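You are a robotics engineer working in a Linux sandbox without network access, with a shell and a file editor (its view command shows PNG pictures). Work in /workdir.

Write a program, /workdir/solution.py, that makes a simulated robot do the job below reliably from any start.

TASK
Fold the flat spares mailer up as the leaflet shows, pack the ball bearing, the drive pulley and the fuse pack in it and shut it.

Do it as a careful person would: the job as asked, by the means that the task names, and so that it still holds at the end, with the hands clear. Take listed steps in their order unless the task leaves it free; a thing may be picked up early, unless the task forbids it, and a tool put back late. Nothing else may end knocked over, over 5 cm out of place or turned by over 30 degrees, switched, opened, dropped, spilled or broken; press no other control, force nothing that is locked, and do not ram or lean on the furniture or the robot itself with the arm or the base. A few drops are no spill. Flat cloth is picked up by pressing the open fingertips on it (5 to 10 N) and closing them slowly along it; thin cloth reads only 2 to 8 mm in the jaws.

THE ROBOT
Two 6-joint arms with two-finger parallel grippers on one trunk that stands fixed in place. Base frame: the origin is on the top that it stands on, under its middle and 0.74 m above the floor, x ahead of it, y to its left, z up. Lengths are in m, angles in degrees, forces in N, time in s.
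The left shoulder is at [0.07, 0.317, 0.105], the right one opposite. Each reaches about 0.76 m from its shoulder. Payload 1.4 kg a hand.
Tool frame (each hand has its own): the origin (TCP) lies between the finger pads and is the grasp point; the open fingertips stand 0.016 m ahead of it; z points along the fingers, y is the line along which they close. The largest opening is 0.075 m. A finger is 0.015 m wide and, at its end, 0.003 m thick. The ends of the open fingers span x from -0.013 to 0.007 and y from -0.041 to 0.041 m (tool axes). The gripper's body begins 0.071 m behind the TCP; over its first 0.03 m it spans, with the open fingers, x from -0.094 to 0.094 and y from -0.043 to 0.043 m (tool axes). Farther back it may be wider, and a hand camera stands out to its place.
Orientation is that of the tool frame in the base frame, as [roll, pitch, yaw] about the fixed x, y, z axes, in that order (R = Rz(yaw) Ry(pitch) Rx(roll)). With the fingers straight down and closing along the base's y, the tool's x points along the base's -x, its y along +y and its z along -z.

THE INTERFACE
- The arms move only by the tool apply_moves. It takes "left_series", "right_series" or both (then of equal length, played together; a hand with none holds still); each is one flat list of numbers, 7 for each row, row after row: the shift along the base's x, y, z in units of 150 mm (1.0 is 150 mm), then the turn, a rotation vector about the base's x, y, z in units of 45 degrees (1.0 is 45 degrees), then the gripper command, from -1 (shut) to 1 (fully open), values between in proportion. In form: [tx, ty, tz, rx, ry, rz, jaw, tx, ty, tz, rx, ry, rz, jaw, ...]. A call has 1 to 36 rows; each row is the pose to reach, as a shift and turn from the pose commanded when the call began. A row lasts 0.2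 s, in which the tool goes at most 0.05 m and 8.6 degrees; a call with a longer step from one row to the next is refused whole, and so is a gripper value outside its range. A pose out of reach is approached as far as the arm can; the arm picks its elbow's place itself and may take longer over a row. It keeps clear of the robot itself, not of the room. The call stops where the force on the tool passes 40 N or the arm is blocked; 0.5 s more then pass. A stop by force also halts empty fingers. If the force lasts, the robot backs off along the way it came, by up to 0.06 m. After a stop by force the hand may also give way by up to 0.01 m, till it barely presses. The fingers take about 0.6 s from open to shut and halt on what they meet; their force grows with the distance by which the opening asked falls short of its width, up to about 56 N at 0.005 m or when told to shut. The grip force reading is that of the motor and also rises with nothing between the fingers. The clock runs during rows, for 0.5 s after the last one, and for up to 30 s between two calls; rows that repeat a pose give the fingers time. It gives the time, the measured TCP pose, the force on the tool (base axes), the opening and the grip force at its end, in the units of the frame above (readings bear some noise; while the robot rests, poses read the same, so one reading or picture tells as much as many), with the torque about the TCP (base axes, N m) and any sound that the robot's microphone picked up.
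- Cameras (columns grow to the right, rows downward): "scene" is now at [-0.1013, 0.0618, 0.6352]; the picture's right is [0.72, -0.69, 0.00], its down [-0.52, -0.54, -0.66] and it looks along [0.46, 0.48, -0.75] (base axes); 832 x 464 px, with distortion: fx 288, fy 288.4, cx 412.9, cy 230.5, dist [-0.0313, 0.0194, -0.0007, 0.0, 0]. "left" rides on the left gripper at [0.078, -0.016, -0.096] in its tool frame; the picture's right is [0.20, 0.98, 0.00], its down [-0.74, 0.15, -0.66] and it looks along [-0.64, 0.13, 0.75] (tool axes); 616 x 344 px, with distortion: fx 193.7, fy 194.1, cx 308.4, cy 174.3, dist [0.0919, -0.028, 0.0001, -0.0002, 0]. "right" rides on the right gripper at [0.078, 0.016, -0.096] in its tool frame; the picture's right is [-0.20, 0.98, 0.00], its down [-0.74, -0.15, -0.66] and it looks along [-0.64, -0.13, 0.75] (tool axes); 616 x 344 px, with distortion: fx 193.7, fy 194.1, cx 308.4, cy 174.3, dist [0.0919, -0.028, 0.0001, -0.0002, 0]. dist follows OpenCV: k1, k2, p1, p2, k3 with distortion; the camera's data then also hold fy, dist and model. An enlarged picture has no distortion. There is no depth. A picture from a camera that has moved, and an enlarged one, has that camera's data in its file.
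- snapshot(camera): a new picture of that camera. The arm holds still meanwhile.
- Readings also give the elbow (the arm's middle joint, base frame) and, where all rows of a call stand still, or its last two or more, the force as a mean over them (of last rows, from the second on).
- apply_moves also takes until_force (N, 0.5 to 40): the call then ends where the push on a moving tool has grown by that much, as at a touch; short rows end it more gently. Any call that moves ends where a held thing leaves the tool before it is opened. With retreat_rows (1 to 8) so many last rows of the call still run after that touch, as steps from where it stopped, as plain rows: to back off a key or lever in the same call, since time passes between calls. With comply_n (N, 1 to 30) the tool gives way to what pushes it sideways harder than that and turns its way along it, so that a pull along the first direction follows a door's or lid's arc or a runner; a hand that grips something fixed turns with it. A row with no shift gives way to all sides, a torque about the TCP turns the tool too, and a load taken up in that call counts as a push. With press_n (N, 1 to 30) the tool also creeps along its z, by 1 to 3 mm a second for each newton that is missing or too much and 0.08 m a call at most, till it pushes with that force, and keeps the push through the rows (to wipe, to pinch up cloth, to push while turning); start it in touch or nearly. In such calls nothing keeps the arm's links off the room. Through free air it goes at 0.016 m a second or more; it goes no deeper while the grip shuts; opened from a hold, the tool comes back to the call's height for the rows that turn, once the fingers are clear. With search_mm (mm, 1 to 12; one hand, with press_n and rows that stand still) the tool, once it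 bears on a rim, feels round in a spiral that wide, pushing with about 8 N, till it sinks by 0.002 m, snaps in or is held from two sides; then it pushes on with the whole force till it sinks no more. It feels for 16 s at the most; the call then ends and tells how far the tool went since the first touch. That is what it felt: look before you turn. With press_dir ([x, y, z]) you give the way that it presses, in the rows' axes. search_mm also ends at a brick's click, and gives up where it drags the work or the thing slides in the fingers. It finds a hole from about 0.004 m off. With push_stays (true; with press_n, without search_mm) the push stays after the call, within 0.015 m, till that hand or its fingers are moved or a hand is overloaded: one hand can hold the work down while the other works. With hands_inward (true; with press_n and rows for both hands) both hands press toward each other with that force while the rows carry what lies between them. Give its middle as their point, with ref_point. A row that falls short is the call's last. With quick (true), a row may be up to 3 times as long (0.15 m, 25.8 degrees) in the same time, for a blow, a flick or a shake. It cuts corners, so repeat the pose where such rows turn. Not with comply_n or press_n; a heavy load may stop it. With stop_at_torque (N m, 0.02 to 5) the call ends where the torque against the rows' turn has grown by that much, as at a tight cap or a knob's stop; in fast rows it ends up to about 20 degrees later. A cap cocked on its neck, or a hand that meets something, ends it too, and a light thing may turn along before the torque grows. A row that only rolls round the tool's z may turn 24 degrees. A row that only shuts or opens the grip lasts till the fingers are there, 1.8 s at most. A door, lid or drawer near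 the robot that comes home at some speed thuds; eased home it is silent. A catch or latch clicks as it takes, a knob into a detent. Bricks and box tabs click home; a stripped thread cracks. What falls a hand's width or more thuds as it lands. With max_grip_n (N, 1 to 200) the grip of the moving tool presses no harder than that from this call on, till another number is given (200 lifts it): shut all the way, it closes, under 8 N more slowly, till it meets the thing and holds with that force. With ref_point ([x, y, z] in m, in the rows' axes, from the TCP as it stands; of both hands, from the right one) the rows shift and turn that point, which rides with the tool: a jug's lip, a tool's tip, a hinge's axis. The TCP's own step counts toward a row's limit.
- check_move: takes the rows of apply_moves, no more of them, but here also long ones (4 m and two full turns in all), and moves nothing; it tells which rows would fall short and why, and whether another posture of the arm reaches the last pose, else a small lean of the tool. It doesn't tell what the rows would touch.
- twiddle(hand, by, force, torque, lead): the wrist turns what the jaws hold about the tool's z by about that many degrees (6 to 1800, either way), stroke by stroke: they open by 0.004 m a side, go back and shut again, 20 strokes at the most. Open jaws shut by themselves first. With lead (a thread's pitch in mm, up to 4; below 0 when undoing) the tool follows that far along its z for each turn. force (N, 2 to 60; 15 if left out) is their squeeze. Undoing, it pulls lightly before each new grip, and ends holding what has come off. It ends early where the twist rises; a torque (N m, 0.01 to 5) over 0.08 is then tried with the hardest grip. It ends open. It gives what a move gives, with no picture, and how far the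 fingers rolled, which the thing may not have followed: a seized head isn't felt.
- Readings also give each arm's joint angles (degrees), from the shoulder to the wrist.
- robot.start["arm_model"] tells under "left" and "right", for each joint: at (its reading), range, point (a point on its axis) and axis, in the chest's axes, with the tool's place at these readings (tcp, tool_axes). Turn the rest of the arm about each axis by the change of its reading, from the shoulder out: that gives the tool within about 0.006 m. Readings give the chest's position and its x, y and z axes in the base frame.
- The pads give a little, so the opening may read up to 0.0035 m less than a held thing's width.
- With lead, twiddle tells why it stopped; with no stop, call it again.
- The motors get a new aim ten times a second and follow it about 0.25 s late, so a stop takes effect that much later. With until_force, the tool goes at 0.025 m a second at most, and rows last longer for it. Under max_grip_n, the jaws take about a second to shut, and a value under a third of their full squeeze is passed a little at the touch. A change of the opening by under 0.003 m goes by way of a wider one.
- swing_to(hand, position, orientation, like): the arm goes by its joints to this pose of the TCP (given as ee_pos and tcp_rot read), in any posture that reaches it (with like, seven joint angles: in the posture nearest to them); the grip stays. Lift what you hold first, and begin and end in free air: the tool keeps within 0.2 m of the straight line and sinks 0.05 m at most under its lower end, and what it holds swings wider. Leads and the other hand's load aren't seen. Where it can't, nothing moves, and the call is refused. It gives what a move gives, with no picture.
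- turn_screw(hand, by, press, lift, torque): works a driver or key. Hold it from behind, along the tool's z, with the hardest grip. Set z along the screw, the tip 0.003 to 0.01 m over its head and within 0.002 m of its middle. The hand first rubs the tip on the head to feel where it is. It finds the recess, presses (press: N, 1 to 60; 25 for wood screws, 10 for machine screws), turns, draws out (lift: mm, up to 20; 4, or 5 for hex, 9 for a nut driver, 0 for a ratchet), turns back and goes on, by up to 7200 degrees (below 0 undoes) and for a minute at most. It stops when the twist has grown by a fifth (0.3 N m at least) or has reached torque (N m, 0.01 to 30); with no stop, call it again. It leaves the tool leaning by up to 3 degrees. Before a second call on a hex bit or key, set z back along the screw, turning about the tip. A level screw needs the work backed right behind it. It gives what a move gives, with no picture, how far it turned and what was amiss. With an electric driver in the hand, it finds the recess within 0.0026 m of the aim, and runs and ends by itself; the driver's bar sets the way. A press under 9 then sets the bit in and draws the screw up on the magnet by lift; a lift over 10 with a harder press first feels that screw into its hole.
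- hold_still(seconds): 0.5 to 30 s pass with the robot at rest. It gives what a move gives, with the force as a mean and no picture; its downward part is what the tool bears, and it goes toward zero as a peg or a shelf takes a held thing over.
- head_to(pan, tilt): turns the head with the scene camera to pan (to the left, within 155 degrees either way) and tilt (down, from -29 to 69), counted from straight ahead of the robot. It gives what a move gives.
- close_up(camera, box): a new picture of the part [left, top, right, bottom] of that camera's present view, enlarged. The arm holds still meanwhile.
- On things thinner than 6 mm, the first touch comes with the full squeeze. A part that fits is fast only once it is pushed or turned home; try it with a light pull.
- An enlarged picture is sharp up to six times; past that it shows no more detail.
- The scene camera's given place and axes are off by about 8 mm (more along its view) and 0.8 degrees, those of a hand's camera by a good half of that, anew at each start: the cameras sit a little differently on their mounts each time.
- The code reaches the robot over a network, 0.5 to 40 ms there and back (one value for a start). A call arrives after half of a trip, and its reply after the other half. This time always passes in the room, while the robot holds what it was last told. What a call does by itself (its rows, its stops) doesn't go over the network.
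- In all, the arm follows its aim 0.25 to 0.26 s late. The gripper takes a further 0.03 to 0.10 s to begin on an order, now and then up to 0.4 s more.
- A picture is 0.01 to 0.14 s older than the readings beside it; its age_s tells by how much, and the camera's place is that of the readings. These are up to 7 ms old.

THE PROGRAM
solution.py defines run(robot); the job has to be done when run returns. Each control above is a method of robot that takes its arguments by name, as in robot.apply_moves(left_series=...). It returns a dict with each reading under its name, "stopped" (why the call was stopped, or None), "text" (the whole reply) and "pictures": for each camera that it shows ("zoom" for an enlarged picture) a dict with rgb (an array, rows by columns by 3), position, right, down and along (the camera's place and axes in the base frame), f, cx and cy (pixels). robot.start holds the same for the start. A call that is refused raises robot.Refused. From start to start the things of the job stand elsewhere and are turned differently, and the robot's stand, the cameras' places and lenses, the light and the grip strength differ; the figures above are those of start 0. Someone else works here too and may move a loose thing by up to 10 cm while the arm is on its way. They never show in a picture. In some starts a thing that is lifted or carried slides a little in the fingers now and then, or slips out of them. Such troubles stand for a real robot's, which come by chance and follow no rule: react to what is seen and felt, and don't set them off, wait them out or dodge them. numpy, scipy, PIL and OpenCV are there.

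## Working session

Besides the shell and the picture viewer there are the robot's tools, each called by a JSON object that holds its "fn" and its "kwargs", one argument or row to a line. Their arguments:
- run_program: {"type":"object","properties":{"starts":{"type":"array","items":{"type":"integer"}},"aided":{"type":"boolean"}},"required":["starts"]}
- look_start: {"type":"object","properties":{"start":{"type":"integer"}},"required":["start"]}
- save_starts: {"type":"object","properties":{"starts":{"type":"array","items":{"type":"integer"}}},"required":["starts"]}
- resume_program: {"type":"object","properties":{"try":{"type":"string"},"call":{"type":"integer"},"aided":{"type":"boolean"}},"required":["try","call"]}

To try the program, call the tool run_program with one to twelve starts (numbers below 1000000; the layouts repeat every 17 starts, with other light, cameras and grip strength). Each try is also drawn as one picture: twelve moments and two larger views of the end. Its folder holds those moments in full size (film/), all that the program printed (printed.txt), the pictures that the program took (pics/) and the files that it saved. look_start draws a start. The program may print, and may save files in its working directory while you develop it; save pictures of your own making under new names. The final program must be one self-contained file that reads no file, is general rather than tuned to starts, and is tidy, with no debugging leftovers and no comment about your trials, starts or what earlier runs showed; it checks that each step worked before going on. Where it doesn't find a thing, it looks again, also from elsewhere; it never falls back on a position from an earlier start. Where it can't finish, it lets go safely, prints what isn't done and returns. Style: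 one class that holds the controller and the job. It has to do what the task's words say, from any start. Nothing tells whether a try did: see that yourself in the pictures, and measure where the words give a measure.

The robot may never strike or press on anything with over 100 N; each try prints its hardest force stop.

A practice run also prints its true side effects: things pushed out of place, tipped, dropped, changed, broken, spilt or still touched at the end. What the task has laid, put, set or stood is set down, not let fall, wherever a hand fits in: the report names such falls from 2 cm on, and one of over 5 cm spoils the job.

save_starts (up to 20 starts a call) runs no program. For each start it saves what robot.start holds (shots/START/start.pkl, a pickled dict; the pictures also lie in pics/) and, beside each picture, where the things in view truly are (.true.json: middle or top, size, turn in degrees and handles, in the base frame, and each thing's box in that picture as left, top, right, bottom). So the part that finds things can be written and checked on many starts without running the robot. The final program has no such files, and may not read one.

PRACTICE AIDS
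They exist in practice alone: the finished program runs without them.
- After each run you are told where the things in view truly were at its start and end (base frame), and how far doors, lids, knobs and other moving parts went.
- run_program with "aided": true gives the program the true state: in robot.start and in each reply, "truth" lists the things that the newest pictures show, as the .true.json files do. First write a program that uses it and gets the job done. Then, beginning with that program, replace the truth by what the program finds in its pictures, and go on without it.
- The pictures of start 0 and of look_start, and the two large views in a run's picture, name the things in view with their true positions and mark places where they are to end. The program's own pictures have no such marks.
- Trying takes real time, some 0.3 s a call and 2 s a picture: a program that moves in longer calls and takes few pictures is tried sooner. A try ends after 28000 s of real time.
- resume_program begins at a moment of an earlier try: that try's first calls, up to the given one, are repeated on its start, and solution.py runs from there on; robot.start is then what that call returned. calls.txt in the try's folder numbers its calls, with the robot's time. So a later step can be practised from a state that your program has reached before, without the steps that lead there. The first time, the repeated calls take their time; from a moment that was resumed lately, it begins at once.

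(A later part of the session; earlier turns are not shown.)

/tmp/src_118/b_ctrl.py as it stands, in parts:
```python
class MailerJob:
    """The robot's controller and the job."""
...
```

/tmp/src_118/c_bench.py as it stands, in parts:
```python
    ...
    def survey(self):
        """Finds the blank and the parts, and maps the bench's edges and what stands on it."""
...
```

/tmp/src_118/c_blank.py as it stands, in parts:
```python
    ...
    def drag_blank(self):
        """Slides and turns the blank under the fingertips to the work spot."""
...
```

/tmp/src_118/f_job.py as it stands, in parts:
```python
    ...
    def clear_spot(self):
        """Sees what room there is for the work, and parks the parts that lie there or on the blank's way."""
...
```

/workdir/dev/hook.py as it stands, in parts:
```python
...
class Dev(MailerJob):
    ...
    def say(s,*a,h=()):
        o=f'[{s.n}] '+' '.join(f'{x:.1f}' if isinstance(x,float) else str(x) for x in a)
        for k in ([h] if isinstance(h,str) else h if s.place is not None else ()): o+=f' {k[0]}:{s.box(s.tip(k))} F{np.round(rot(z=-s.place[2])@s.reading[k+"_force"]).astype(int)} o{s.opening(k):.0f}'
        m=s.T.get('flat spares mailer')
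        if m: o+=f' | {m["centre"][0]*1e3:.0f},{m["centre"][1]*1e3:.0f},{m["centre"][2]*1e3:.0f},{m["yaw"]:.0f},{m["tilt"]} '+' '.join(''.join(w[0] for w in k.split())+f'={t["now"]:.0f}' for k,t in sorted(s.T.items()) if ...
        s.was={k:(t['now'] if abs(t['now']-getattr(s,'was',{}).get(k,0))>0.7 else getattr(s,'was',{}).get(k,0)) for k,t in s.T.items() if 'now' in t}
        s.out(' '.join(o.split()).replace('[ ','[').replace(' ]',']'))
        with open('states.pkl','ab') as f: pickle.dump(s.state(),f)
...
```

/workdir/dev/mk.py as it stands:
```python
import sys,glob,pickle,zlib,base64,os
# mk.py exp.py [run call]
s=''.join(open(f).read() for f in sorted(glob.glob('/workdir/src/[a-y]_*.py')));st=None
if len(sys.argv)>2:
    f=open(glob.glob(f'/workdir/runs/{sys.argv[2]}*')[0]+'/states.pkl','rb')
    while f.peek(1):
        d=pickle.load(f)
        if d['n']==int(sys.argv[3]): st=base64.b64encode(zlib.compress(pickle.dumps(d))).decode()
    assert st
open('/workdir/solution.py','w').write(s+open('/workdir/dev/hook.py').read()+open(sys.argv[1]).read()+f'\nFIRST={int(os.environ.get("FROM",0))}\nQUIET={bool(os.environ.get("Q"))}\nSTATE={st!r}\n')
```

```bash
cd /workdir; cat src/c_bench.py; grep -n "def foot_room" -A22 src/*.py
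```

```text
    # ------------------------------------------------------------ the bench and the parts

    def outlooks(self):
        """Gives one camera after another to look over the bench with: the head, past each arm in turn, then the hands."""
        self.rest()
        for pan in (HEAD_POSE['pan'], 55, -50):
            self.turn_head(pan, HEAD_POSE['tilt'])
            yield 'scene'
        for hand, side in SIDE.items():
            self.go(hand, to=vec(250, 100 * side, 125), axes=pointing(65 * side, 15, 65 * side), swing=True)
            self.turn_head(-50 * side, 48)
            yield 'scene'
            self.rest(hand)
        for hand, side in SIDE.items():
            for turn in (80, -80):
                self.go(hand, dict(self.home(hand), axes=pointing(turn)))
                yield hand
            for turn in (0, 35 * side, -35 * side):
                self.go(hand, to=ARM_BASE[hand] + rot(z=turn) @ (215, 0, 30), axes=pointing(turn), jaw=0, swing=True)
                yield hand
            self.rest(hand)

    def see_part(self, name, view, near, floor=0.0, within=3.5):
        """Takes a part's place from a near or enlarged picture, if that shows it whole."""
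        found = find_part(view, name, square_grid(near, 150, 1.0), floor)
        self.note('see', name, *found[:1])  # DEV
        if found and found[0][0] < within:
            self.parts[name] = found[0][1]
            return True
        return False

    def spot_parts(self, camera):
        """Takes a closer look at whatever has the colour of a missing part. Gives the parts that are known then."""
        view = self.overview if camera == 'scene' else self.look(camera)
        for name in [name for name in PARTS if name not in self.parts]:
            tried = []
            for _, place in find_part(view, name, square_grid(vec(250, 0), 850, 2.5)):
                if len(tried) < 3 and all(norm((place - other)[:2]) > 50 for other in tried):
                    tried.append(place)
                    closer = self.look_at(apply(flat_frame(place), circle(75, 9))) if camera == 'scene' else view
                    if self.see_part(name, closer, place):
                        break
        return self.parts

    def survey(self):
        """Finds the blank and the parts, and maps the bench's edges and what stands on it."""
        plans = []
        for camera in self.outlooks():
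            if camera == 'scene':
                if self.place is None:
                    self.locate_blank()
                plan = plan_view(self.overview, MAP_GRID, 0)
                hidden = arm_shadow(self.overview, {hand: self.joints(hand) for hand in HANDS})
                plans.append((plan, (distance_from(plan.sum(-1) == 0) > 12) & ~hidden))
            self.spot_parts(camera)
            if len(plans) == 5 and len(self.parts) == len(PARTS):
                break
        self.rest()
        self.turn_head(**HEAD_POSE)
        if self.place is None:
            raise Failed('the flat mailer is not to be seen')
        from_blank = distance_from(footprint(apply(flat_frame(self.place), OUTLINE)))
        from_parts = distance_from(footprint(*[apply(flat_frame(place), circle(30, 0)) for place in self.parts.values()]))
        self.bare = bare_bench(plans, abs(from_blank - 32) < 20)
        corners = MAP_GRID[self.bare]
        bench = footprint(corners[ConvexHull(corners).vertices])
        self.inland = distance_from(~bench) - distance_from(bench)
        clutter = np.any([seen for _, seen in plans], 0) & ~self.bare
        clutter &= (self.inland > 12) & (from_blank > 20) & (from_parts > 35)
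        self.clear = distance_from(distance_from(~clutter) > 10) - 10
        self.bare |= (from_blank < 20) | (from_parts < 20)

    def seek(self, name, found):
        """Looks from one outlook after another till found(camera) holds."""
        seen = any(map(found, self.outlooks()))
        self.rest()
        self.turn_head(**HEAD_POSE)
        if not seen:
            raise Failed(f'the {name} is not to be seen')

    def seek_part(self, name):
        self.seek(name, lambda camera: name in self.spot_parts(camera))

    def inside_tray(self, points):
        """How far inside the tray's walls points lie."""
        x, y, _ = self.in_box(points).T
        return np.minimum(91 - abs(x), 63 - abs(y))

    def floor(self, name):
        """The height of what a part lies on."""
        return CARD if self.angles['front'] and self.inside_tray(self.parts[name] * (1, 1, 0)) > 0 else 0.0

    def grip_room(self, hand, name, spot, axes):
        """How much room a hand has at a part on the bench: to its joints' ends, itself, the mast and other things."""
        pose = frame((*spot[:2], 4), axes)
        bulk = apply(pose, HAND_BULK)
        fingers = apply(pose, [(x, y, 0) for x in (-20, 6) for y in (-45, 45)])[:, :2]
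        wall_room = np.inf
        if self.angles['front']:
            girth = apply(pose, [(x, y * (PARTS[name]['width'] / 2 + 22), -47) for x in (-50, 6) for y in (-1, 1)])
            wall_room = 2 * (np.sign(self.inside_tray(pose[:3, 3])) * self.inside_tray(girth)).min()
        return min(wall_room, 3 * self.room(hand, [dict(to=pose[:3, 3] + (0, 0, z), axes=axes) for z in (0, 80)]),
                   *[foot_room(arm, pose) for arm in HANDS], 3 * bulk[:, 2].min() - 40,
                   norm(bulk[:, None] - np.linspace(*MAST, 12)).min() - 45,
                   self.berth(hand, self.home(hand), dict(to=pose[:3, 3], axes=axes)) + 5,
                   *[2 * norm(fingers - place[:2]).min() - 60 for other, place in self.parts.items() if other != name])

    def in_vain(self, spot, turn=None):
        """How often a hand has gone for a part at this spot already, if given with about this turn."""
        return sum(norm(spot[:2] - place[:2]) < 15 and (turn is None or abs(wrap(turn - tried)) < 30)
                   for place, tried in self.grips_tried)

    def best_grip(self, name, spot, hands, leans, turns=range(0, 360, 20)):
        """The room, hand, turn, lean and opening of the best grip on a part that lies at this spot."""
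        def merit(room, hand, turn, lean):
            outward = spot[:2] - ARM_BASE[hand][:2]
            return (min(room, 40) + min(room, 80) / 10 - lean / 2 - norm(outward) / 30
                    - abs(wrap(turn - heading(outward))) / 20 - 12 * self.in_vain(spot, turn))

        grips = [(self.grip_room(hand, name, spot, pointing(turn, lean, turn)), hand, turn, lean)
                 for hand in hands for turn in turns for lean in leans]
        grips = sorted((grip for grip in grips if grip[0] > -10), key=lambda grip: -merit(*grip))
        for spare, margin, count in ((35, 14, 10), (14, 14, 10), (14, 4, 30), (12, 0, 60)):
            for room, hand, turn, lean in grips[:count]:
                jaw = min(OPEN, PARTS[name]['width'] + min(spare, 14 + max(room, 0)))
                way_down = [dict(to=vec(*spot[:2], z), axes=pointing(turn, lean, turn)) for z in (80, 0)]
                if self.passable(hand, [self.home(hand), *way_down], jaw, margin):
                    return min(room, spare / 3 + margin), hand, turn, lean, jaw
        return -np.inf, hands[0], turns[0], leans[0], OPEN

    def plan_grip(self, name):
        """The hand, turn, lean and opening to take a part with, upright if it can be. None if there is no way."""
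        spot = self.parts[name]
        turns = spot[2] + vec(0, 180) if name == 'fuse pack' else range(0, 360, 20)
        room, *grip = self.best_grip(name, spot, HANDS, [0], turns)
        if room < 12 and not self.floor(name):
            room, *grip = self.best_grip(name, spot, HANDS, (0, 12, 24, 36), turns)
        self.say('pick', name, spot, room, *grip)  # DEV
        return grip if room > -10 else None

    def stroke(self, name, way, turn, lean, finger, inset=13):
        """Legs that set a fingertip on a part, this far inside its rim, and draw it along a way."""
        rim = max(PARTS[name]['shape'] * (1, 1, 0) @ rot(z=self.parts[name][2]).T, key=way.dot)
        touch = vec(*self.parts[name][:2], PART_HEIGHT) + rim - inset * unit(rim)
        press = vec(0, 0, -min(5, 3 + inset / 4))
        return [dict(to=touch + shift, force=force, speed=30, axes=pointing(turn, lean, turn), point=vec(0, finger, 0))
                for shift, force in ((20 * way + (0, 0, 45), 0 * press), (vec(0, 0, 12), 0 * press), (0, 0 * press),
                                     (0, press), (0, press + 2.5 * way), (70 * way, press + 2.5 * way))]

    def plan_stroke(self, name):
        """The hand and the stroke that draw a part toward open bench. None if there is no way."""
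        def openness(way):
            spot = first + 70 * way
            reach = min(norm((spot - base)[:2]) for base in ARM_BASE.values())
            return min(reach - 165, 500 - reach, norm(spot) - 100, on_map(self.inland, spot) - 30,
                       on_map(self.clear, spot) - 50, -self.inside_tray(spot) - 50)

        def merit(hand, way, turn, lean, finger):
            touch = self.stroke(name, way, turn, lean, finger)[2]
            room = self.grip_room(hand, name, touch['to'] - finger * touch['axes'][:, 1], touch['axes'])
            return openness(way) + min(room, 40) - 12 * self.in_vain(first, turn) if room > -10 else -np.inf

        def passes(inset, hand, *choice):
            return self.passable(hand, [self.home(hand), *self.stroke(name, *choice, inset)], OPEN, (inset - 4) / 3)

        first = self.parts[name] * (1, 1, 0)
        if any(norm(first - spot) < 4 for spot in self.dead_spots):
            return None
        choices = list(product(HANDS, sorted(circle(1, 0)[::2], key=openness)[-3:], range(0, 360, 15),
                               (-42, -28, 0, 25, 45, 60), (39, -39)))
        merits = np.array([merit(*choice) for choice in choices])
        choices = [choices[best] for best in np.argsort(-merits)[:min(250, np.isfinite(merits).sum())]]
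        for inset, choice in product((13, 10, 7, 4), islice((choice for choice in choices if passes(4, *choice)), 12)):
            if passes(inset, *choice):
                self.say('draw', name, *choice, inset)  # DEV
                return *choice, inset
        self.say('no stroke')  # DEV
        self.dead_spots.append(first)
        return None

    def draw_out(self, name, hand, way, turn, *posture):
        """Slides a part toward open bench under a fingertip."""
        self.grips_tried.append((self.parts[name], turn))
        self.go(hand, **self.stroke(name, way, turn, *posture)[0], jaw=OPEN, swing=True)
        self.sight_part(hand, name)
        legs = self.stroke(name, way, turn, *posture)
        self.say('from', self.parts[name], legs[2]['to'])  # DEV
        del self.parts[name]
        self.go(hand, *legs[:4], dict(rows=1), *legs[4:], dict(rows=2))
        self.say('drawn', self.tip(hand), self.reading[hand + '_force'])  # DEV
        self.go(hand, to=self.tip(hand), force=(0, 0, 0))

    def sight_part(self, hand, name):
        """Takes a part's place anew from the hand that hovers over it."""
        expected, floor = self.parts[name], self.floor(name)
        self.settle(hand, within=2)
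        if not self.angles['front'] and self.target(hand)[2, 3] > 60:
            self.sight_blank(hand)
        if not self.see_part(name, self.look(hand), expected, floor, within=5):
            del self.parts[name]
            raise Failed(f'the {name} is no longer there')
        if norm((self.parts[name] - expected)[:2]) > 40:
            raise Failed(f'the {name} has moved')

    def pick_up(self, name, grip):
        """Grips a part and lifts it a little. Gives the hand and its lean."""
        if not grip:
            raise Failed(f'the {name} is out of reach')
        hand, turn, lean, jaw = grip
        square, first, floor = name == 'fuse pack', self.parts[name], self.floor(name)
        self.grips_tried.append((first, turn))

        def above(height):
            x, y, yaw = self.parts[name]
            twist = turn + square * wrap(2 * (yaw - first[2])) / 2
            return dict(to=vec(x, y, floor + height), axes=pointing(twist, lean, twist))

        self.go(hand, **above(80), jaw=jaw, point=GRIP_POINT, swing=True)
        for height in (56 if floor else 34, 4):
            self.sight_part(hand, name)
            self.go(hand, dict(above(self.target(hand)[2, 3] - floor), jaw=jaw), above(height))
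        self.go(hand, dict(rows=1), dict(jaw=0, rows=7), dict(rows=2))
        self.say('gripped', self.parts[name], self.tip(hand), self.opening(hand))  # DEV
        self.check_grip(hand, name)
        self.carrying = hand, [dict(above(70), swing=True), above(15), dict(above(4), speed=25)]
        self.go(hand, above(40))
        return hand, lean

    def check_grip(self, hand, name):
        if abs(self.opening(hand) - PARTS[name]['width']) > 9:
            self.parts.pop(name)
            raise Failed(f'the {name} is not in the fingers')

    def set_down(self, hand, name, spot, axes):
        """Lowers the held part onto a spot, allowing for how it sits in the fingers, and lets go."""
        height = self.target(hand)[2, 3]
        self.settle(hand, within=2)
        self.check_grip(hand, name)
        tip, slid = self.tip(hand), 0.0
        if self.see_part(name, self.look(hand), tip, tip[2] - 4):
            slid = np.clip((self.parts[name] - tip)[:2] @ axes[:2, 0], -12, 12)
        self.say('slid', slid)  # DEV
        aim = spot - slid * axes[:, 0] * (1, 1, 0)
        self.go(hand, dict(to=vec(*aim[:2], height)), dict(to=aim + (0, 0, 14)),
                dict(to=aim + (0, 0, 3), force=(0, 0, -1), speed=25), dict(rows=2))
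        self.carrying = None
        self.parts[name] = vec(*spot[:2], heading(axes[:, 0]))
        self.go(hand, dict(jaw=PARTS[name]['width'] + 9, rows=5), dict(rows=3), *self.lift(hand, 80))

    def park(self, name, hand, lean, from_work):
        """Sets the held part down on bare bench, clear of the work and within easy reach."""
        reach = norm(MAP_GRID - ARM_BASE[hand][:2])
        room = np.min([from_work - 45, self.inland - 50, self.clear - 70, distance_from(~self.bare) - 15, reach - 160,
                       350 - reach, norm(MAP_GRID * (1, 0.7)) - 135, MAP_GRID[..., 0] - 10,
                       *[norm(MAP_GRID - place[:2]) - 85 for other, place in self.parts.items() if other != name]], 0)
        merit = np.minimum(room, 15) + np.minimum(reach, 240) / 10 - norm(MAP_GRID - self.parts[name][:2]) / 60
        choices = []
        for _ in range(8):
            spot = MAP_GRID.reshape(-1, 2)[merit.argmax()]
            grip_room, _, turn, *_ = self.best_grip(name, spot, [hand], [lean])
            choices.append((merit.max() + min(grip_room, 25), *spot, turn))
            merit[norm(MAP_GRID - spot) < 50] = -np.inf
        _, x, y, turn = max(choices)
        self.say('park', max(choices))  # DEV
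        self.swing_round(hand, to=vec(x, y, 45), axes=pointing(turn, lean, turn))
        self.set_down(hand, name, vec(x, y, 0), pointing(turn, lean, turn))

    def put_in(self, name):
        """Sets a part into the tray. One that no upright hand can take is only brought within easier reach."""
        grip = self.plan_grip(name)
        if not self.floor(name) and (not grip or self.in_vain(self.parts[name]) > 2):
            stroke = self.plan_stroke(name)
            if stroke:
                return self.draw_out(name, *stroke)
        hand, lean = self.pick_up(name, grip)
        if lean:
            return self.park(name, hand, lean, distance_from(footprint(apply(flat_frame(self.place), circle(190, 0)))))
        x, y, turn = PARTS[name]['slot']
        axes = self.hold(hand, turn)
        near = norm((self.parts[name] - self.at(0, 40, 0))[:2]) < 280
        self.go(hand, *self.lift(hand, 80 if near else 40))
        self.swing_round(hand, to=self.at(150 * SIDE[hand], 0, 80), axes=axes)
        self.go(hand, dict(to=self.at(x, y, 78), swing=True), dict(to=self.at(x, y, 62)))
        self.set_down(hand, name, self.at(x, y, CARD), axes)
src/a_view.py:22:def foot_room(hand, pose):
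src/a_view.py-23-    """How far a hand and its camera keep from the foot of their own arm."""
src/a_view.py-24-    return norm((apply(pose, HAND_BULK) - ARM_BASE[hand])[:, :2]).min() - 60
src/a_view.py-25-
src/a_view.py-26-
src/a_view.py-27-def square_grid(middle, half, step):
src/a_view.py-28-    steps = np.arange(-half, half + 0.1, step)
src/a_view.py-29-    return np.stack(np.meshgrid(steps, steps), -1) + middle[:2]
src/a_view.py-30-
src/a_view.py-31-
src/a_view.py-32-def find_part(view, name, grid, floor=0.0):
src/a_view.py-33-    """Fits a part's outline to each blob of its colour. Gives pairs of misfit and place, the best first."""
src/a_view.py-34-    part, eye, top = PARTS[name], view['pose'][:3, 3], floor + PART_HEIGHT
src/a_view.py-35-    colour = (np.log(plan_view(view, grid, top) + 12) @ np.transpose(part['tint'])).min(-1)
src/a_view.py-36-    ways, blobs, found = circle(1, 0)[:, :2].T, [], []
src/a_view.py-37-    for level in (0.6, 1, 1.5):
src/a_view.py-38-        coloured = cv2.GaussianBlur(colour, (0, 0), 0.8) > level
src/a_view.py-39-        joined = cv2.dilate(coloured.astype(np.uint8), np.ones((int(14 / norm(grid[0, 1] - grid[0, 0])),) * 2))
src/a_view.py-40-        labels = cv2.connectedComponents(joined)[1] * coloured
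src/a_view.py-41-        blobs += [grid[window][labels[window] == i + 1] for i, window in enumerate(find_objects(labels))]
src/a_view.py-42-    for blob in blobs:
src/a_view.py-43-        extents = np.ptp(blob @ ways, axis=0)
src/a_view.py-44-        if extents.min() < 10 or not 24 < extents.max() < 130:
```

```bash
cd /workdir; cat > dev/x.py <<'EOF'
ONCE=False
def main(s):
    old=s.drag_along;cnt=[0]
    def da(tracks):
        cnt[0]+=1
        s.say('tracks',{h:(t[0][0][:2].round(),t[0][-1][:2].round()) for h,t in tracks.items()})
        if cnt[0]>6: raise KeyboardInterrupt
        old(tracks)
    s.drag_along=da
    s.survey();s.clear_spot()
    try: s.drag_blank()
    except KeyboardInterrupt: pass
EOF
python3 dev/mk.py dev/x.py; sed -n '/def work/,$p' src/f_job.py
```

```text
    def work(self):
        """Does the stages in their order. If one can't be done, lets go and tells what is left."""
        stages = {'finding the things': self.survey, 'laying out the blank': self.lay_out,
                  'the sides': self.fold_sides, 'the ears': self.fold_ears, 'the front wall': self.fold_front,
                  'the back wall and the flap': self.fold_back, 'the wings': self.fold_wings,
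                  'packing the parts': self.pack, 'shutting the lid': self.shut}
        for done, stage in enumerate(stages.values()):
            if done < self.FROM: continue  # DEV
            try:
                stage()
                self.say('OK', done, stage.__name__)  # DEV
            except (Failed, self.robot.Refused) as trouble:
                self.say('FAILED', str(trouble)[:150])  # DEV
                self.let_go()
                print(f'Stopped: {trouble}. Not done: {", ".join(list(stages)[done:])}.')
                return
        print('The mailer is folded, packed and shut.')
```

{"fn": "run_program", "kwargs": {
  "starts": [1116]
}}

```text
start 1116: the program crashed; ended at 8 s after 6 calls; force stops 0; side effects: none; picture: runs/119_start1116/film.png
truly, at the start (base frame, m): flat spares mailer middle [0.339, 0.046, 0.002], turned 49.0 degrees; ball bearing middle [0.626, 0.148, 0.009], turned -39.0 degrees; flat spares mailer inside top [0.337, 0.047, 0.003], turned 49.0 degrees; drive pulley middle [0.221, -0.181, 0.009], turned -166.0 degrees; fuse pack middle [0.43, 0.354, 0.009], turned -70.0 degrees; flat spares mailer right back ear middle [0.343, 0.194, 0.002], turned to 0.0 degrees (shut 90.0, open 0.0); flat spares mailer right lid wing middle [0.267, 0.246, 0.002], turned to 0.0 degrees (shut 90.0, open 0.0); flat spares mailer right side middle [0.414, 0.134, 0.002], turned to 0.0 degrees (shut 90.0, open 0.0); flat spares mailer left front ear middle [0.336, -0.103, 0.002], turned to -0.0 degrees (shut 90.0, open 0.0); flat spares mailer back wall middle [0.268, 0.107, 0.002], turned to -0.0 degrees (shut 90.0, open 0.0); flat spares mailer lid middle [0.201, 0.164, 0.002], turned to -0.0 degrees (shut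 90.0, open 0.0); flat spares mailer right front ear middle [0.486, 0.072, 0.002], turned to -0.0 degrees (shut 90.0, open 0.0); flat spares mailer inner wall middle [0.451, -0.05, 0.002], turned to -0.0 degrees (shut 90.0, open 0.0); flat spares mailer wall top middle [0.43, -0.032, 0.002], turned to -0.0 degrees (shut 90.0, open 0.0); flat spares mailer lid flap middle [0.137, 0.218, 0.002], turned to 0.0 degrees (shut 90.0, open 0.0); flat spares mailer front wall middle [0.409, -0.015, 0.002], turned to -0.0 degrees (shut 90.0, open 0.0)
truly, at the end (base frame, m): flat spares mailer middle [0.339, 0.046, 0.002], turned 49.0 degrees; ball bearing middle [0.626, 0.148, 0.009], turned -39.0 degrees; flat spares mailer inside top [0.337, 0.047, 0.003], turned 49.0 degrees; drive pulley middle [0.221, -0.181, 0.009], turned -166.0 degrees; fuse pack middle [0.43, 0.354, 0.009], turned -70.0 degrees; flat spares mailer right lid wing middle [0.267, 0.246, 0.002], turned to 0.0 degrees (shut 90.0, open 0.0); flat spares mailer lid flap middle [0.137, 0.218, 0.002], turned to 0.0 degrees (shut 90.0, open 0.0); flat spares mailer right back ear middle [0.343, 0.194, 0.002], turned to 0.0 degrees (shut 90.0, open 0.0); flat spares mailer lid middle [0.201, 0.164, 0.002], turned to -0.0 degrees (shut 90.0, open 0.0); flat spares mailer back wall middle [0.268, 0.107, 0.002], turned to -0.0 degrees (shut 90.0, open 0.0); flat spares mailer left front ear middle [0.336, -0.103, 0.002], turned to -0.0 degrees (shut 90.0, open 0.0); flat spares mailer right side middle [0.414, 0.134, 0.002], turned to 0.0 degrees (shut 90.0, open 0.0); flat spares mailer left lid wing middle [0.13, 0.086, 0.002], turned to 0.0 degrees (shut 90.0, open 0.0); flat spares mailer left side middle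 [0.263, -0.042, 0.002], turned to 0.0 degrees (shut 90.0, open 0.0); flat spares mailer left back ear middle [0.193, 0.019, 0.002], turned to 0.0 degrees (shut 90.0, open 0.0); flat spares mailer inner wall middle [0.451, -0.05, 0.002], turned to -0.0 degrees (shut 90.0, open 0.0)
truly, parts that move: flat spares mailer right back ear turns from 90 (shut) to 0 (open) degrees: 0 at the start, 0 to 0 on the way, 0 at the end; flat spares mailer right lid wing turns from 90 (shut) to 0 (open) degrees: 0 at the start, 0 to 0 on the way, 0 at the end; flat spares mailer right side turns from 90 (shut) to 0 (open) degrees: 0 at the start, 0 to 0 on the way, 0 at the end; flat spares mailer left front ear turns from 90 (shut) to 0 (open) degrees: -0 at the start, -0 to -0 on the way, -0 at the end; flat spares mailer back wall turns from 90 (shut) to 0 (open) degrees: -0 at the start, -0 to -0 on the way, -0 at the end; flat spares mailer lid turns from 90 (shut) to 0 (open) degrees: -0 at the start, -0 to -0 on the way, -0 at the end; flat spares mailer right front ear turns from 90 (shut) to 0 (open) degrees: -0 at the start, -0 to -0 on the way, -0 at the end; flat spares mailer inner wall turns from 90 (shut) to 0 (open) degrees: -0 at the start, -0 to -0 on the way, -0 at the end
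Traceback (most recent call last):
  File "solution.py", line 2060, in run
    try: main(s)
         ~~~~^^^
  File "solution.py", line 2072, in main
    s.survey();s.clear_spot()
    ~~~~~~~~^^
  File "solution.py", line 1010, in survey
    for camera in self.outlooks():
                  ~~~~~~~~~~~~~^^
  File "solution.py", line 969, in outlooks
    self.turn_head(pan, HEAD_POSE['tilt'])
    ~~~~~~~~~~~~~~^^^^^^^^^^^^^^^^^^^^^^^^
  File "solution.py", line 884, in turn_head
    self.overview = self.look('scene')
                    ~~~~~~~~~^^^^^^^^^
  File "solution.py", line 2000, in look
    pickle.dump({**v,'rgb':None,'camera':camera,'state':s.state()},open(f'v{s.n:03d}.pkl','wb'));return v
    ~~~~~~~~~~~^^^^^^^^^^^^^^^^^^^^^^^^^^^^^^^^^^^^^^^^^^^^^^^^^^^^^^^^^^^^^^^^^^^^^^^^^^^^^^^^^
AttributeError: Can't get local object 'main.<locals>.da'
```

```bash
cd /workdir; cat > dev/x.py <<'EOF'
ONCE=False
class Enough(Exception): pass
def main(s):
    old=MailerJob.drag_along;cnt=[0]
    def da(s,tracks):
        cnt[0]+=1
        s.say('tracks',{h:(t[0][0][:2].round(),t[0][-1][:2].round()) for h,t in tracks.items()})
        if cnt[0]>6: raise Enough
        old(s,tracks)
    MailerJob.drag_along=da
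    s.survey();s.clear_spot()
    try: s.drag_blank()
    except Enough: pass
EOF
python3 dev/mk.py dev/x.py
```

```text
(no output)
```

{"fn": "run_program", "kwargs": {
  "starts": [1116]
}}

```text
start 1116: the program ran to its end; ended at 202 s after 141 calls; force stops 0; side effects: none; picture: runs/120_start1116/film.png
truly, at the start (base frame, m): flat spares mailer middle [0.339, 0.046, 0.002], turned 49.0 degrees; ball bearing middle [0.626, 0.148, 0.009], turned -39.0 degrees; flat spares mailer inside top [0.337, 0.047, 0.003], turned 49.0 degrees; drive pulley middle [0.221, -0.181, 0.009], turned -166.0 degrees; fuse pack middle [0.43, 0.354, 0.009], turned -70.0 degrees; flat spares mailer right back ear middle [0.343, 0.194, 0.002], turned to 0.0 degrees (shut 90.0, open 0.0); flat spares mailer right lid wing middle [0.267, 0.246, 0.002], turned to 0.0 degrees (shut 90.0, open 0.0); flat spares mailer right side middle [0.414, 0.134, 0.002], turned to 0.0 degrees (shut 90.0, open 0.0); flat spares mailer left front ear middle [0.336, -0.103, 0.002], turned to -0.0 degrees (shut 90.0, open 0.0); flat spares mailer back wall middle [0.268, 0.107, 0.002], turned to -0.0 degrees (shut 90.0, open 0.0); flat spares mailer lid middle [0.201, 0.164, 0.002], turned to -0.0 degrees (shut 90.0, open 0.0); flat spares mailer right front ear middle [0.486, 0.072, 0.002], turned to -0.0 degrees (shut 90.0, open 0.0); flat spares mailer inner wall middle [0.451, -0.05, 0.002], turned to -0.0 degrees (shut 90.0, open 0.0); flat spares mailer wall top middle [0.43, -0.032, 0.002], turned to -0.0 degrees (shut 90.0, open 0.0); flat spares mailer lid flap middle [0.137, 0.218, 0.002], turned to 0.0 degrees (shut 90.0, open 0.0); flat spares mailer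 front wall middle [0.409, -0.015, 0.002], turned to -0.0 degrees (shut 90.0, open 0.0)
truly, at the end (base frame, m): flat spares mailer middle [0.305, 0.057, 0.002], turned 11.0 degrees; ball bearing middle [0.626, 0.148, 0.009], turned -39.0 degrees; flat spares mailer inside top [0.304, 0.059, 0.003], turned 11.0 degrees; fuse pack middle [0.43, 0.354, 0.009], turned -70.0 degrees; flat spares mailer lid flap middle [0.253, 0.317, 0.002], turned to 0.1 degrees (shut 90.0, open 0.0); flat spares mailer lid middle [0.269, 0.235, 0.002], turned to 0.0 degrees (shut 90.0, open 0.0); flat spares mailer left lid wing middle [0.166, 0.218, 0.002], turned to 0.2 degrees (shut 90.0, open 0.0); flat spares mailer right lid wing middle [0.372, 0.258, 0.002], turned to 0.2 degrees (shut 90.0, open 0.0); flat spares mailer back wall middle [0.287, 0.149, 0.002], turned to -0.0 degrees (shut 90.0, open 0.0); flat spares mailer left back ear middle [0.173, 0.126, 0.002], turned to 0.2 degrees (shut 90.0, open 0.0); flat spares mailer right back ear middle [0.4, 0.171, 0.002], turned to 0.2 degrees (shut 90.0, open 0.0); flat spares mailer inner wall middle [0.333, -0.087, 0.002], turned to -0.0 degrees (shut 90.0, open 0.0); flat spares mailer left front ear middle [0.21, -0.058, 0.002], turned to 0.0 degrees (shut 90.0, open 0.0); flat spares mailer wall top middle [0.328, -0.061, 0.002], turned to -0.0 degrees (shut 90.0, open 0.0); flat spares mailer left side middle [0.191, 0.035, 0.002], turned to 0.2 degrees (shut 90.0, open 0.0); flat spares mailer front wall middle [0.323, -0.034, 0.002], turned to 0.0 degrees (shut 90.0, open 0.0)
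truly, parts that move: flat spares mailer right back ear turns from 90 (shut) to 0 (open) degrees: 0 at the start, 0 to 0.2 on the way, 0.2 at the end; flat spares mailer right lid wing turns from 90 (shut) to 0 (open) degrees: 0 at the start, 0 to 0.2 on the way, 0.2 at the end; flat spares mailer right side turns from 90 (shut) to 0 (open) degrees: 0 at the start, 0 to 0.2 on the way, 0.2 at the end; flat spares mailer left front ear turns from 90 (shut) to 0 (open) degrees: -0 at the start, -0 to -0 on the way, 0 at the end; flat spares mailer back wall turns from 90 (shut) to 0 (open) degrees: -0 at the start, -0 to -0 on the way, -0 at the end; flat spares mailer lid turns from 90 (shut) to 0 (open) degrees: -0 at the start, -0 to -0 on the way, 0 at the end; flat spares mailer right front ear turns from 90 (shut) to 0 (open) degrees: -0 at the start, -0 to -0 on the way, -0 at the end; flat spares mailer inner wall turns from 90 (shut) to 0 (open) degrees: -0 at the start, -0 to -0 on the way, -0 at the end
[26] spot [245.8 113.9 -91.] 990
[31] pick drive pulley [222.4 -181.9 127.5] 25.7 left 300 24 75.0
[49] gripped [219.1 -177. -7.5] [219.2 -180. 8.9] 41.9
[66] park (np.float64(50.123399488286694), np.float64(136.0), np.float64(504.0), 100)
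[69] slid 12.0
[74] drag [7.9 30.5 0.] -140.5
[74] tracks {'left': (array([171., 162.]), array([336., 256.])), 'right': (array([263., 31.]), array([243., 125.]))}
[92] drag [-31.1 -9.9 0.] -98.6
[92] tracks {'left': (array([319., 335.]), array([288., 325.]))}
[100] drag [-13.5 -0.4 0.] -101.7
[100] tracks {'left': (array([264., 273.]), array([251., 272.])), 'right': (array([264., 73.]), array([251., 72.]))}
  >>104 left hand out of reach, approached as far as the arm can: row 14 (row 14: the arm would meet the robot's body; short by 0.004 m and 0.0 degrees)
A step was cut short: a hand fell short of its path
[104] TROUBLE da a hand fell short of its path
[114] drag [-2.5 1.9 0.] -102.3
[114] tracks {'left': (array([265., 211.]), array([262., 213.])), 'right': (array([265., 11.]), array([262., 13.]))}
[123] drag [-0.9 0.6 0.] -102.3
[123] tracks {'left': (array([263., 212.]), array([262., 213.])), 'right': (array([263., 12.]), array([262., 13.]))}
[132] drag [-0.6 0.9 0.] -102.3
[132] tracks {'left': (array([263., 212.]), array([262., 213.])), 'right': (array([263., 12.]), array([262., 13.]))}
[141] drag [-0.4 0.8 0.] -102.3
[141] tracks {'left': (array([262., 212.]), array([262., 213.])), 'right': (array([262., 12.]), array([262., 13.]))}
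[141] end t= 201.6
```

View /workdir/runs/120_start1116/map.png

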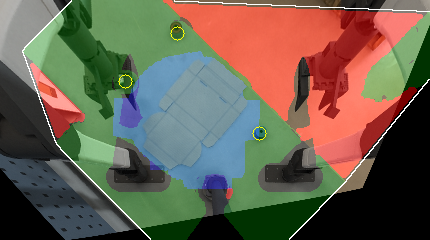

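```bash
cd /workdir; grep -n "def bare_bench" -B1 -A42 src/*.py | cut -d- -f3- ; grep -n "def arm_shadow" -A25 src/*.py| cut -d- -f3-; grep -n "MAP_" src/a_head.py; ls runs/120_start1116 | head -50; grep -h "\] spot" runs/*/say.txt | tail -70 | awk '{print $NF, $0}' | cut -c1-70 | sort -n | uniq | tail -70
```

```text
src/a_view.py:89:def bare_bench(plans, rim):
    """Wide patches where any of the plans is smooth and of the colour that they show on `rim`."""
    logs = [np.log(cv2.GaussianBlur(plan, (0, 0), 1) + 12) for plan, _ in plans]
    usual = np.median(np.vstack([light[seen & rim] for light, (_, seen) in zip(logs, plans)]), 0)
    bare = np.zeros(rim.shape, bool)
    for light, (_, seen) in zip(logs, plans):
        off, slope = light - usual, np.hypot(*np.gradient(light.mean(-1)))
        bare |= seen & (np.ptp(off, axis=-1) < 0.16) & (abs(off.mean(-1)) < 0.6) & (slope < 0.035)
    _, labels, stats, _ = cv2.connectedComponentsWithStats((distance_from(~bare) > 14).astype(np.uint8))
    return bare & (distance_from((labels > 0) & (stats[labels, cv2.CC_STAT_AREA] > 500)) < 20)

src/a_view.py:57:def arm_shadow(view, joints):
    """The part of the map that the arms and the mast hide from the head, or stand on."""
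    rods = [(*MAST, 50)]
    for hand, q in joints.items():
        pivots, _, pose = arm_chain(hand, q)
        foot = ARM_BASE[hand] * (1, 1, 0)
        rods += [(foot - (15, 70, 0), foot - (15, -70, 0), 55), (foot, pivots[1], 60), (pivots[1], pivots[2], 60),
                 (pivots[2], pivots[3], 70), (pivots[3], pivots[4], 60), (pivots[4], apply(pose, (-44, 0, -90)), 80),
                 (pivots[4], apply(pose, (80, 0, -110)), 35), (pivots[4], pose[:3, 3], 55)]
    rays = unit(np.dstack([MAP_GRID, np.zeros(MAP_GRID.shape[:2])]) - view['pose'][:3, 3])
    hidden = np.zeros(rays.shape[:2], bool)
    for a, b, radius in rods:
        for ball in np.linspace(a, b, 9) - view['pose'][:3, 3]:
            hidden |= rays @ ball > np.sqrt(max(ball @ ball - radius ** 2, 0))
    return hidden


def footprint(*outlines):
    mask = np.zeros(MAP_GRID.shape[:2], np.uint8)
    for outline in outlines:
        cv2.fillPoly(mask, [to_map(outline)], 1)
    return mask > 0


def on_map(values, points):
    return sample(values, to_map(np.atleast_2d(points))).min()
294:MAP_STEP = 4.0
295:MAP_GRID = np.stack(np.meshgrid(np.arange(-200, 760, MAP_STEP), np.arange(-860, 860, MAP_STEP)), -1)
299:    return np.round((np.asarray(points)[..., :2] - MAP_GRID[0, 0]) / MAP_STEP).astype(np.int32)
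310:    plan = plan_view(view, MAP_GRID, CARD)
316:        corners = ((OUTLINE - BLANK_MIDDLE) @ rot(z=yaw).T)[:, :2] / MAP_STEP + 70
321:            middle = MAP_GRID.reshape(-1, 2)[score.argmax()]
calls.txt
film
film.png
log.jsonl
map.png
pics
printed.txt
say.txt
solution.py
states.pkl
v006.pkl
v006.png
v007.pkl
v007.png
v008.pkl
v008.png
v009.pkl
v009.png
v010.pkl
v010.png
v012.pkl
v012.png
v013.pkl
v013.png
v015.pkl
v015.png
v018.pkl
v018.png
v019.pkl
v019.png
v023.pkl
v023.png
v026.pkl
v026.png
v036.pkl
v036.png
v038.pkl
v038.png
v040.pkl
v040.png
v041.pkl
v041.png
v042.pkl
v042.png
v047.pkl
v047.png
v069.pkl
v069.png
v073.pkl
v073.png
145,-132,2,98,0 [25] spot [278.8 14.9 -90.] 0 | 145,-132,2,98,0
145,-132,2,98,0 [25] spot [280. 15. -90.] | 145,-132,2,98,0
160,82,2,-65,0 [25] spot [245.8 113.9 -91.] 1508 | 160,82,2,-65,0
160,82,2,-65,0 [25] spot [245.8 113.9 -91.] 1639 | 160,82,2,-65,0
160,82,2,-65,0 [25] spot [245.8 113.9 -91.] 1678 | 160,82,2,-65,0
160,82,2,-65,0 [25] spot [245.8 113.9 -91.] 1701 | 160,82,2,-65,0
160,82,2,-65,0 [25] spot [245.8 113.9 -91.] 1726 | 160,82,2,-65,0
160,82,2,-65,0 [25] spot [245.8 113.9 -91.] 1734 | 160,82,2,-65,0
160,82,2,-65,0 [25] spot [245.8 113.9 -91.] 1751 | 160,82,2,-65,0
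160,82,2,-65,0 [25] spot [245.8 113.9 -91.] 1784 | 160,82,2,-65,0
160,82,2,-65,0 [25] spot [245.8 113.9 -91.] 1868 | 160,82,2,-65,0
160,82,2,-65,0 [25] spot [245.8 113.9 -91.] 579 | 160,82,2,-65,0
160,82,2,-65,0 [25] spot [245.8 113.9 -91.] 669 | 160,82,2,-65,0
160,82,2,-65,0 [25] spot [245.8 113.9 -91.] 756 | 160,82,2,-65,0
160,82,2,-65,0 [25] spot [245.8 113.9 -91.] 866 | 160,82,2,-65,0
160,82,2,-65,0 [25] spot [277.5 30. -88.3] | 160,82,2,-65,0
160,82,2,-65,0 [25] spot [278.8 14.9 -90.] 122 | 160,82,2,-65,0
200,208,2,95,0 [25] spot [278.8 14.9 -90.] 0 | 200,208,2,95,0
200,208,2,95,0 [26] spot [278.8 14.9 -90.] 0 | 200,208,2,95,0
200,208,2,95,0 [26] spot [280. 15. -90.] | 200,208,2,95,0
208,143,2,60,0 [25] spot [280. 15. -90.] | 208,143,2,60,0
208,143,2,60,0 [26] spot [278.8 14.9 -90.] 0 | 208,143,2,60,0
214,222,2,77,0 [26] spot [280. 15. -90.] | 214,222,2,77,0
223,242,2,95,0 [26] spot [280. 15. -90.] | 223,242,2,95,0
223,298,2,98,0 [26] spot [280. 15. -90.] | 223,298,2,98,0
223,298,2,98,0 [27] spot [280. 15. -90.] | 223,298,2,98,0
229,-296,2,169,0 [17] spot [280. 15. -90.] | 229,-296,2,169,0
229,-296,2,169,0 [25] spot [278.8 14.9 -90.] 0 | 229,-296,2,169,0
229,-296,2,169,0 [25] spot [280. 15. -90.] | 229,-296,2,169,0
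251,-16,2,106,0 [25] spot [278.8 14.9 -90.] 0 | 251,-16,2,106,0
251,-16,2,106,0 [25] spot [280. 15. -90.] | 251,-16,2,106,0
254,200,2,94,0 [25] spot [278.8 14.9 -90.] 0 | 254,200,2,94,0
254,200,2,94,0 [25] spot [280. 15. -90.] | 254,200,2,94,0
254,200,2,94,0 [26] spot [278.8 14.9 -90.] 0 | 254,200,2,94,0
257,215,2,20,0 [25] spot [278.8 14.9 -90.] 0 | 257,215,2,20,0
257,215,2,20,0 [26] spot [280. 15. -90.] | 257,215,2,20,0
258,89,2,-12,0 [26] spot [278.8 14.9 -90.] 0 | 258,89,2,-12,0
258,89,2,-12,0 [26] spot [280. 15. -90.] | 258,89,2,-12,0
269,290,2,70,0 [25] spot [280. 15. -90.] | 269,290,2,70,0
293,279,2,105,0 [27] spot [280. 15. -90.] | 293,279,2,105,0
305,336,2,90,0 [26] spot [278.8 14.9 -90.] 0 | 305,336,2,90,0
305,336,2,90,0 [26] spot [280. 15. -90.] | 305,336,2,90,0
318,157,2,172,0 [24] spot [280. 15. -90.] | 318,157,2,172,0
318,157,2,172,0 [25] spot [278.8 14.9 -90.] 0 | 318,157,2,172,0
318,157,2,172,0 [25] spot [278.8 14.9 -90.] 6 | 318,157,2,172,0
318,157,2,172,0 [25] spot [280. 15. -90.] | 318,157,2,172,0
318,157,2,172,0 [28] spot [280. 15. -90.] | 318,157,2,172,0
339,46,2,49,0 [25] spot [278.8 14.9 -90.] 0 | 339,46,2,49,0
339,46,2,49,0 [25] spot [280. 15. -90.] | 339,46,2,49,0
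990 [26] spot [245.8 113.9 -91.] 990
```

```bash
cd /workdir; ls runs/118_start1116/pics | head -40 | tr '\n' ' '; cat runs/118_start1116/pics/$(ls runs/118_start1116/pics | grep scene.json | sed -n 2p); echo; grep -n "def locate_blank" -A22 src/b_ctrl.py; grep -n "def turn_head" -A22 src/b_ctrl.py; grep -n "def search_blank" -A28 src/a_head.py; ls -d runs/*/pics | wc -l; nproc
```

```text
000_left.json 000_left.png 000_right.json 000_right.png 000_scene.json 000_scene.png 007_scene.json 007_scene.png 008_scene.json 008_scene.png 009_zoom.json 009_zoom.png 010_zoom.json 010_zoom.png 011_zoom.json 011_zoom.png 013_scene.json 013_scene.png 014_zoom.json 014_zoom.png 016_scene.json 016_scene.png 020_scene.json 020_scene.png 021_zoom.json 021_zoom.png 026_scene.json 026_scene.png 030_scene.json 030_scene.png 042_left.json 042_left.png 045_left.json 045_left.png 047_left.json 047_left.png 048_left.json 048_left.png 049_left.json 049_left.png {"position": [-0.0866, 0.013, 0.6222], "right": [0.1737, -0.9848, 0.0], "down": [-0.8348, -0.1473, -0.5305], "along": [0.5225, 0.0922, -0.8477], "f": 355.0, "cx": 412.9, "cy": 230.5, "fy": 355.5, "dist": [-0.0313, 0.0194, -0.0007, 0.0, 0], "model": "radial", "age_s": 0.034}
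332:    def locate_blank(self):
333-        """Finds the flat blank from the head, and the head camera's error with it."""
334-        self.overview = self.look('scene')
335-        rough = search_blank(self.overview)
336-        view = self.look_at(apply(flat_frame(rough), OUTLINE))
337-        x, _, matches = fit_outline(
338-            view, lambda x: np.linalg.inv(flat_frame(rough + x[6:])) @ view['told'] @ nudge(x),
339-            vec(6, 6, 10, 0.6, 0.6, 0.6, 30, 30, 6), (24, 16, 10, 6, 4, 3), first=vec(*self.head_error, 0, 0, 0))
340-        if matches < 100:
341-            return False
342-        self.head_error, self.place = x[:6], rough + x[6:]
343-        self.overview['pose'] = self.overview['told'] @ nudge(self.head_error)
344-        return True
345-
346-    def sight_fingers(self, hand):
347-        """Finds the open fingertips in the hand's camera: they are what stays dark while the hand shifts."""
348-        spot, views = self.target(hand)[:3, 3], []
349-        for shift in ((14, 0, 10), (0, 14 * SIDE[hand], 10), (0, 0, 0)):
350-            self.go(hand, to=spot + shift, jaw=OPEN, rows=4)
351-            views.append(self.look(hand))
352-        view = dict(views[0], rgb=np.max([view['rgb'] for view in views], 0))
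353-        tips = find_fingertips(view, self.mount[hand], self.opening(hand))
354-        self.note('tips', hand, [p - project(view, c, self.mount[hand]) for c, p in tips])  # DEV
320:    def turn_head(self, pan, tilt):
321-        self.call('head_to', pan=pan, tilt=tilt)
322-        self.overview = self.look('scene')
323-
324-    def look_at(self, points):
325-        """An enlarged picture of these points from the head."""
326-        pixels = project(self.overview, points)
327-        size = vec(*self.overview['rgb'].shape[1::-1])
328-        half = size / 2 * np.clip(((np.ptp(pixels, axis=0) + 24) / size).max(), 1 / 6, 0.99)
329-        middle = np.clip((pixels.min(0) + pixels.max(0)) / 2, half, size - 1 - half)
330-        return self.look('scene', [*(middle - half), *(middle + half)])
331-
332-    def locate_blank(self):
333-        """Finds the flat blank from the head, and the head camera's error with it."""
334-        self.overview = self.look('scene')
335-        rough = search_blank(self.overview)
336-        view = self.look_at(apply(flat_frame(rough), OUTLINE))
337-        x, _, matches = fit_outline(
338-            view, lambda x: np.linalg.inv(flat_frame(rough + x[6:])) @ view['told'] @ nudge(x),
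339-            vec(6, 6, 10, 0.6, 0.6, 0.6, 30, 30, 6), (24, 16, 10, 6, 4, 3), first=vec(*self.head_error, 0, 0, 0))
340-        if matches < 100:
341-            return False
342-        self.head_error, self.place = x[:6], rough + x[6:]
308:def search_blank(view):
309-    """Rough place of the flat blank: where its outline best parts brown from not brown."""
310-    plan = plan_view(view, MAP_GRID, CARD)
311-    seen = plan.sum(-1) > 0
312-    brown = np.log((plan[..., :2].min(-1) + 20) / (plan[..., 2] + 20))
313-    brown = np.where(seen, brown - np.percentile(brown[seen], 25), 0.1).clip(0, 0.35).astype(np.float32)
314-    best = (-np.inf, None)
315-    for yaw in range(-180, 180, 4):
316-        corners = ((OUTLINE - BLANK_MIDDLE) @ rot(z=yaw).T)[:, :2] / MAP_STEP + 70
317-        shape = cv2.fillPoly(np.zeros((141, 141), np.float32), [np.round(corners).astype(np.int32)], 1)
318-        score = cv2.filter2D(brown, -1, 1.03 * shape - cv2.GaussianBlur(shape, (0, 0), 3),
319-                             borderType=cv2.BORDER_REPLICATE)
320-        if score.max() > best[0]:
321-            middle = MAP_GRID.reshape(-1, 2)[score.argmax()]
322-            best = (score.max(), vec(*(middle - (rot(z=yaw) @ BLANK_MIDDLE)[:2]), yaw))
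323-    return best[1]
324-
325-
326-def find_fingertips(view, mount, opening):
327-    """Tool points and pixels of the two fingertips' corners in a hand camera's picture."""
328-    light = cv2.GaussianBlur(view['rgb'].max(-1), (0, 0), 0.7)
329-    found = []
330-    for side in (-1, 1):
331-        corner = vec(5, side * (opening / 2 + 1), 0)
332-        tip, root = project(view, [corner, corner + (-6, 6 * side, -42)], mount)
333-        way, length = unit(tip - root), norm(tip - root)
334-        across = way[::-1] * (-1, 1)
335-        u, v = np.meshgrid(np.linspace(-0.5, 0.5, 201) * length, np.linspace(0, 1.5, 301) * length)
336-        pixels = root + u[..., None] * across + v[..., None] * way
233
2
```

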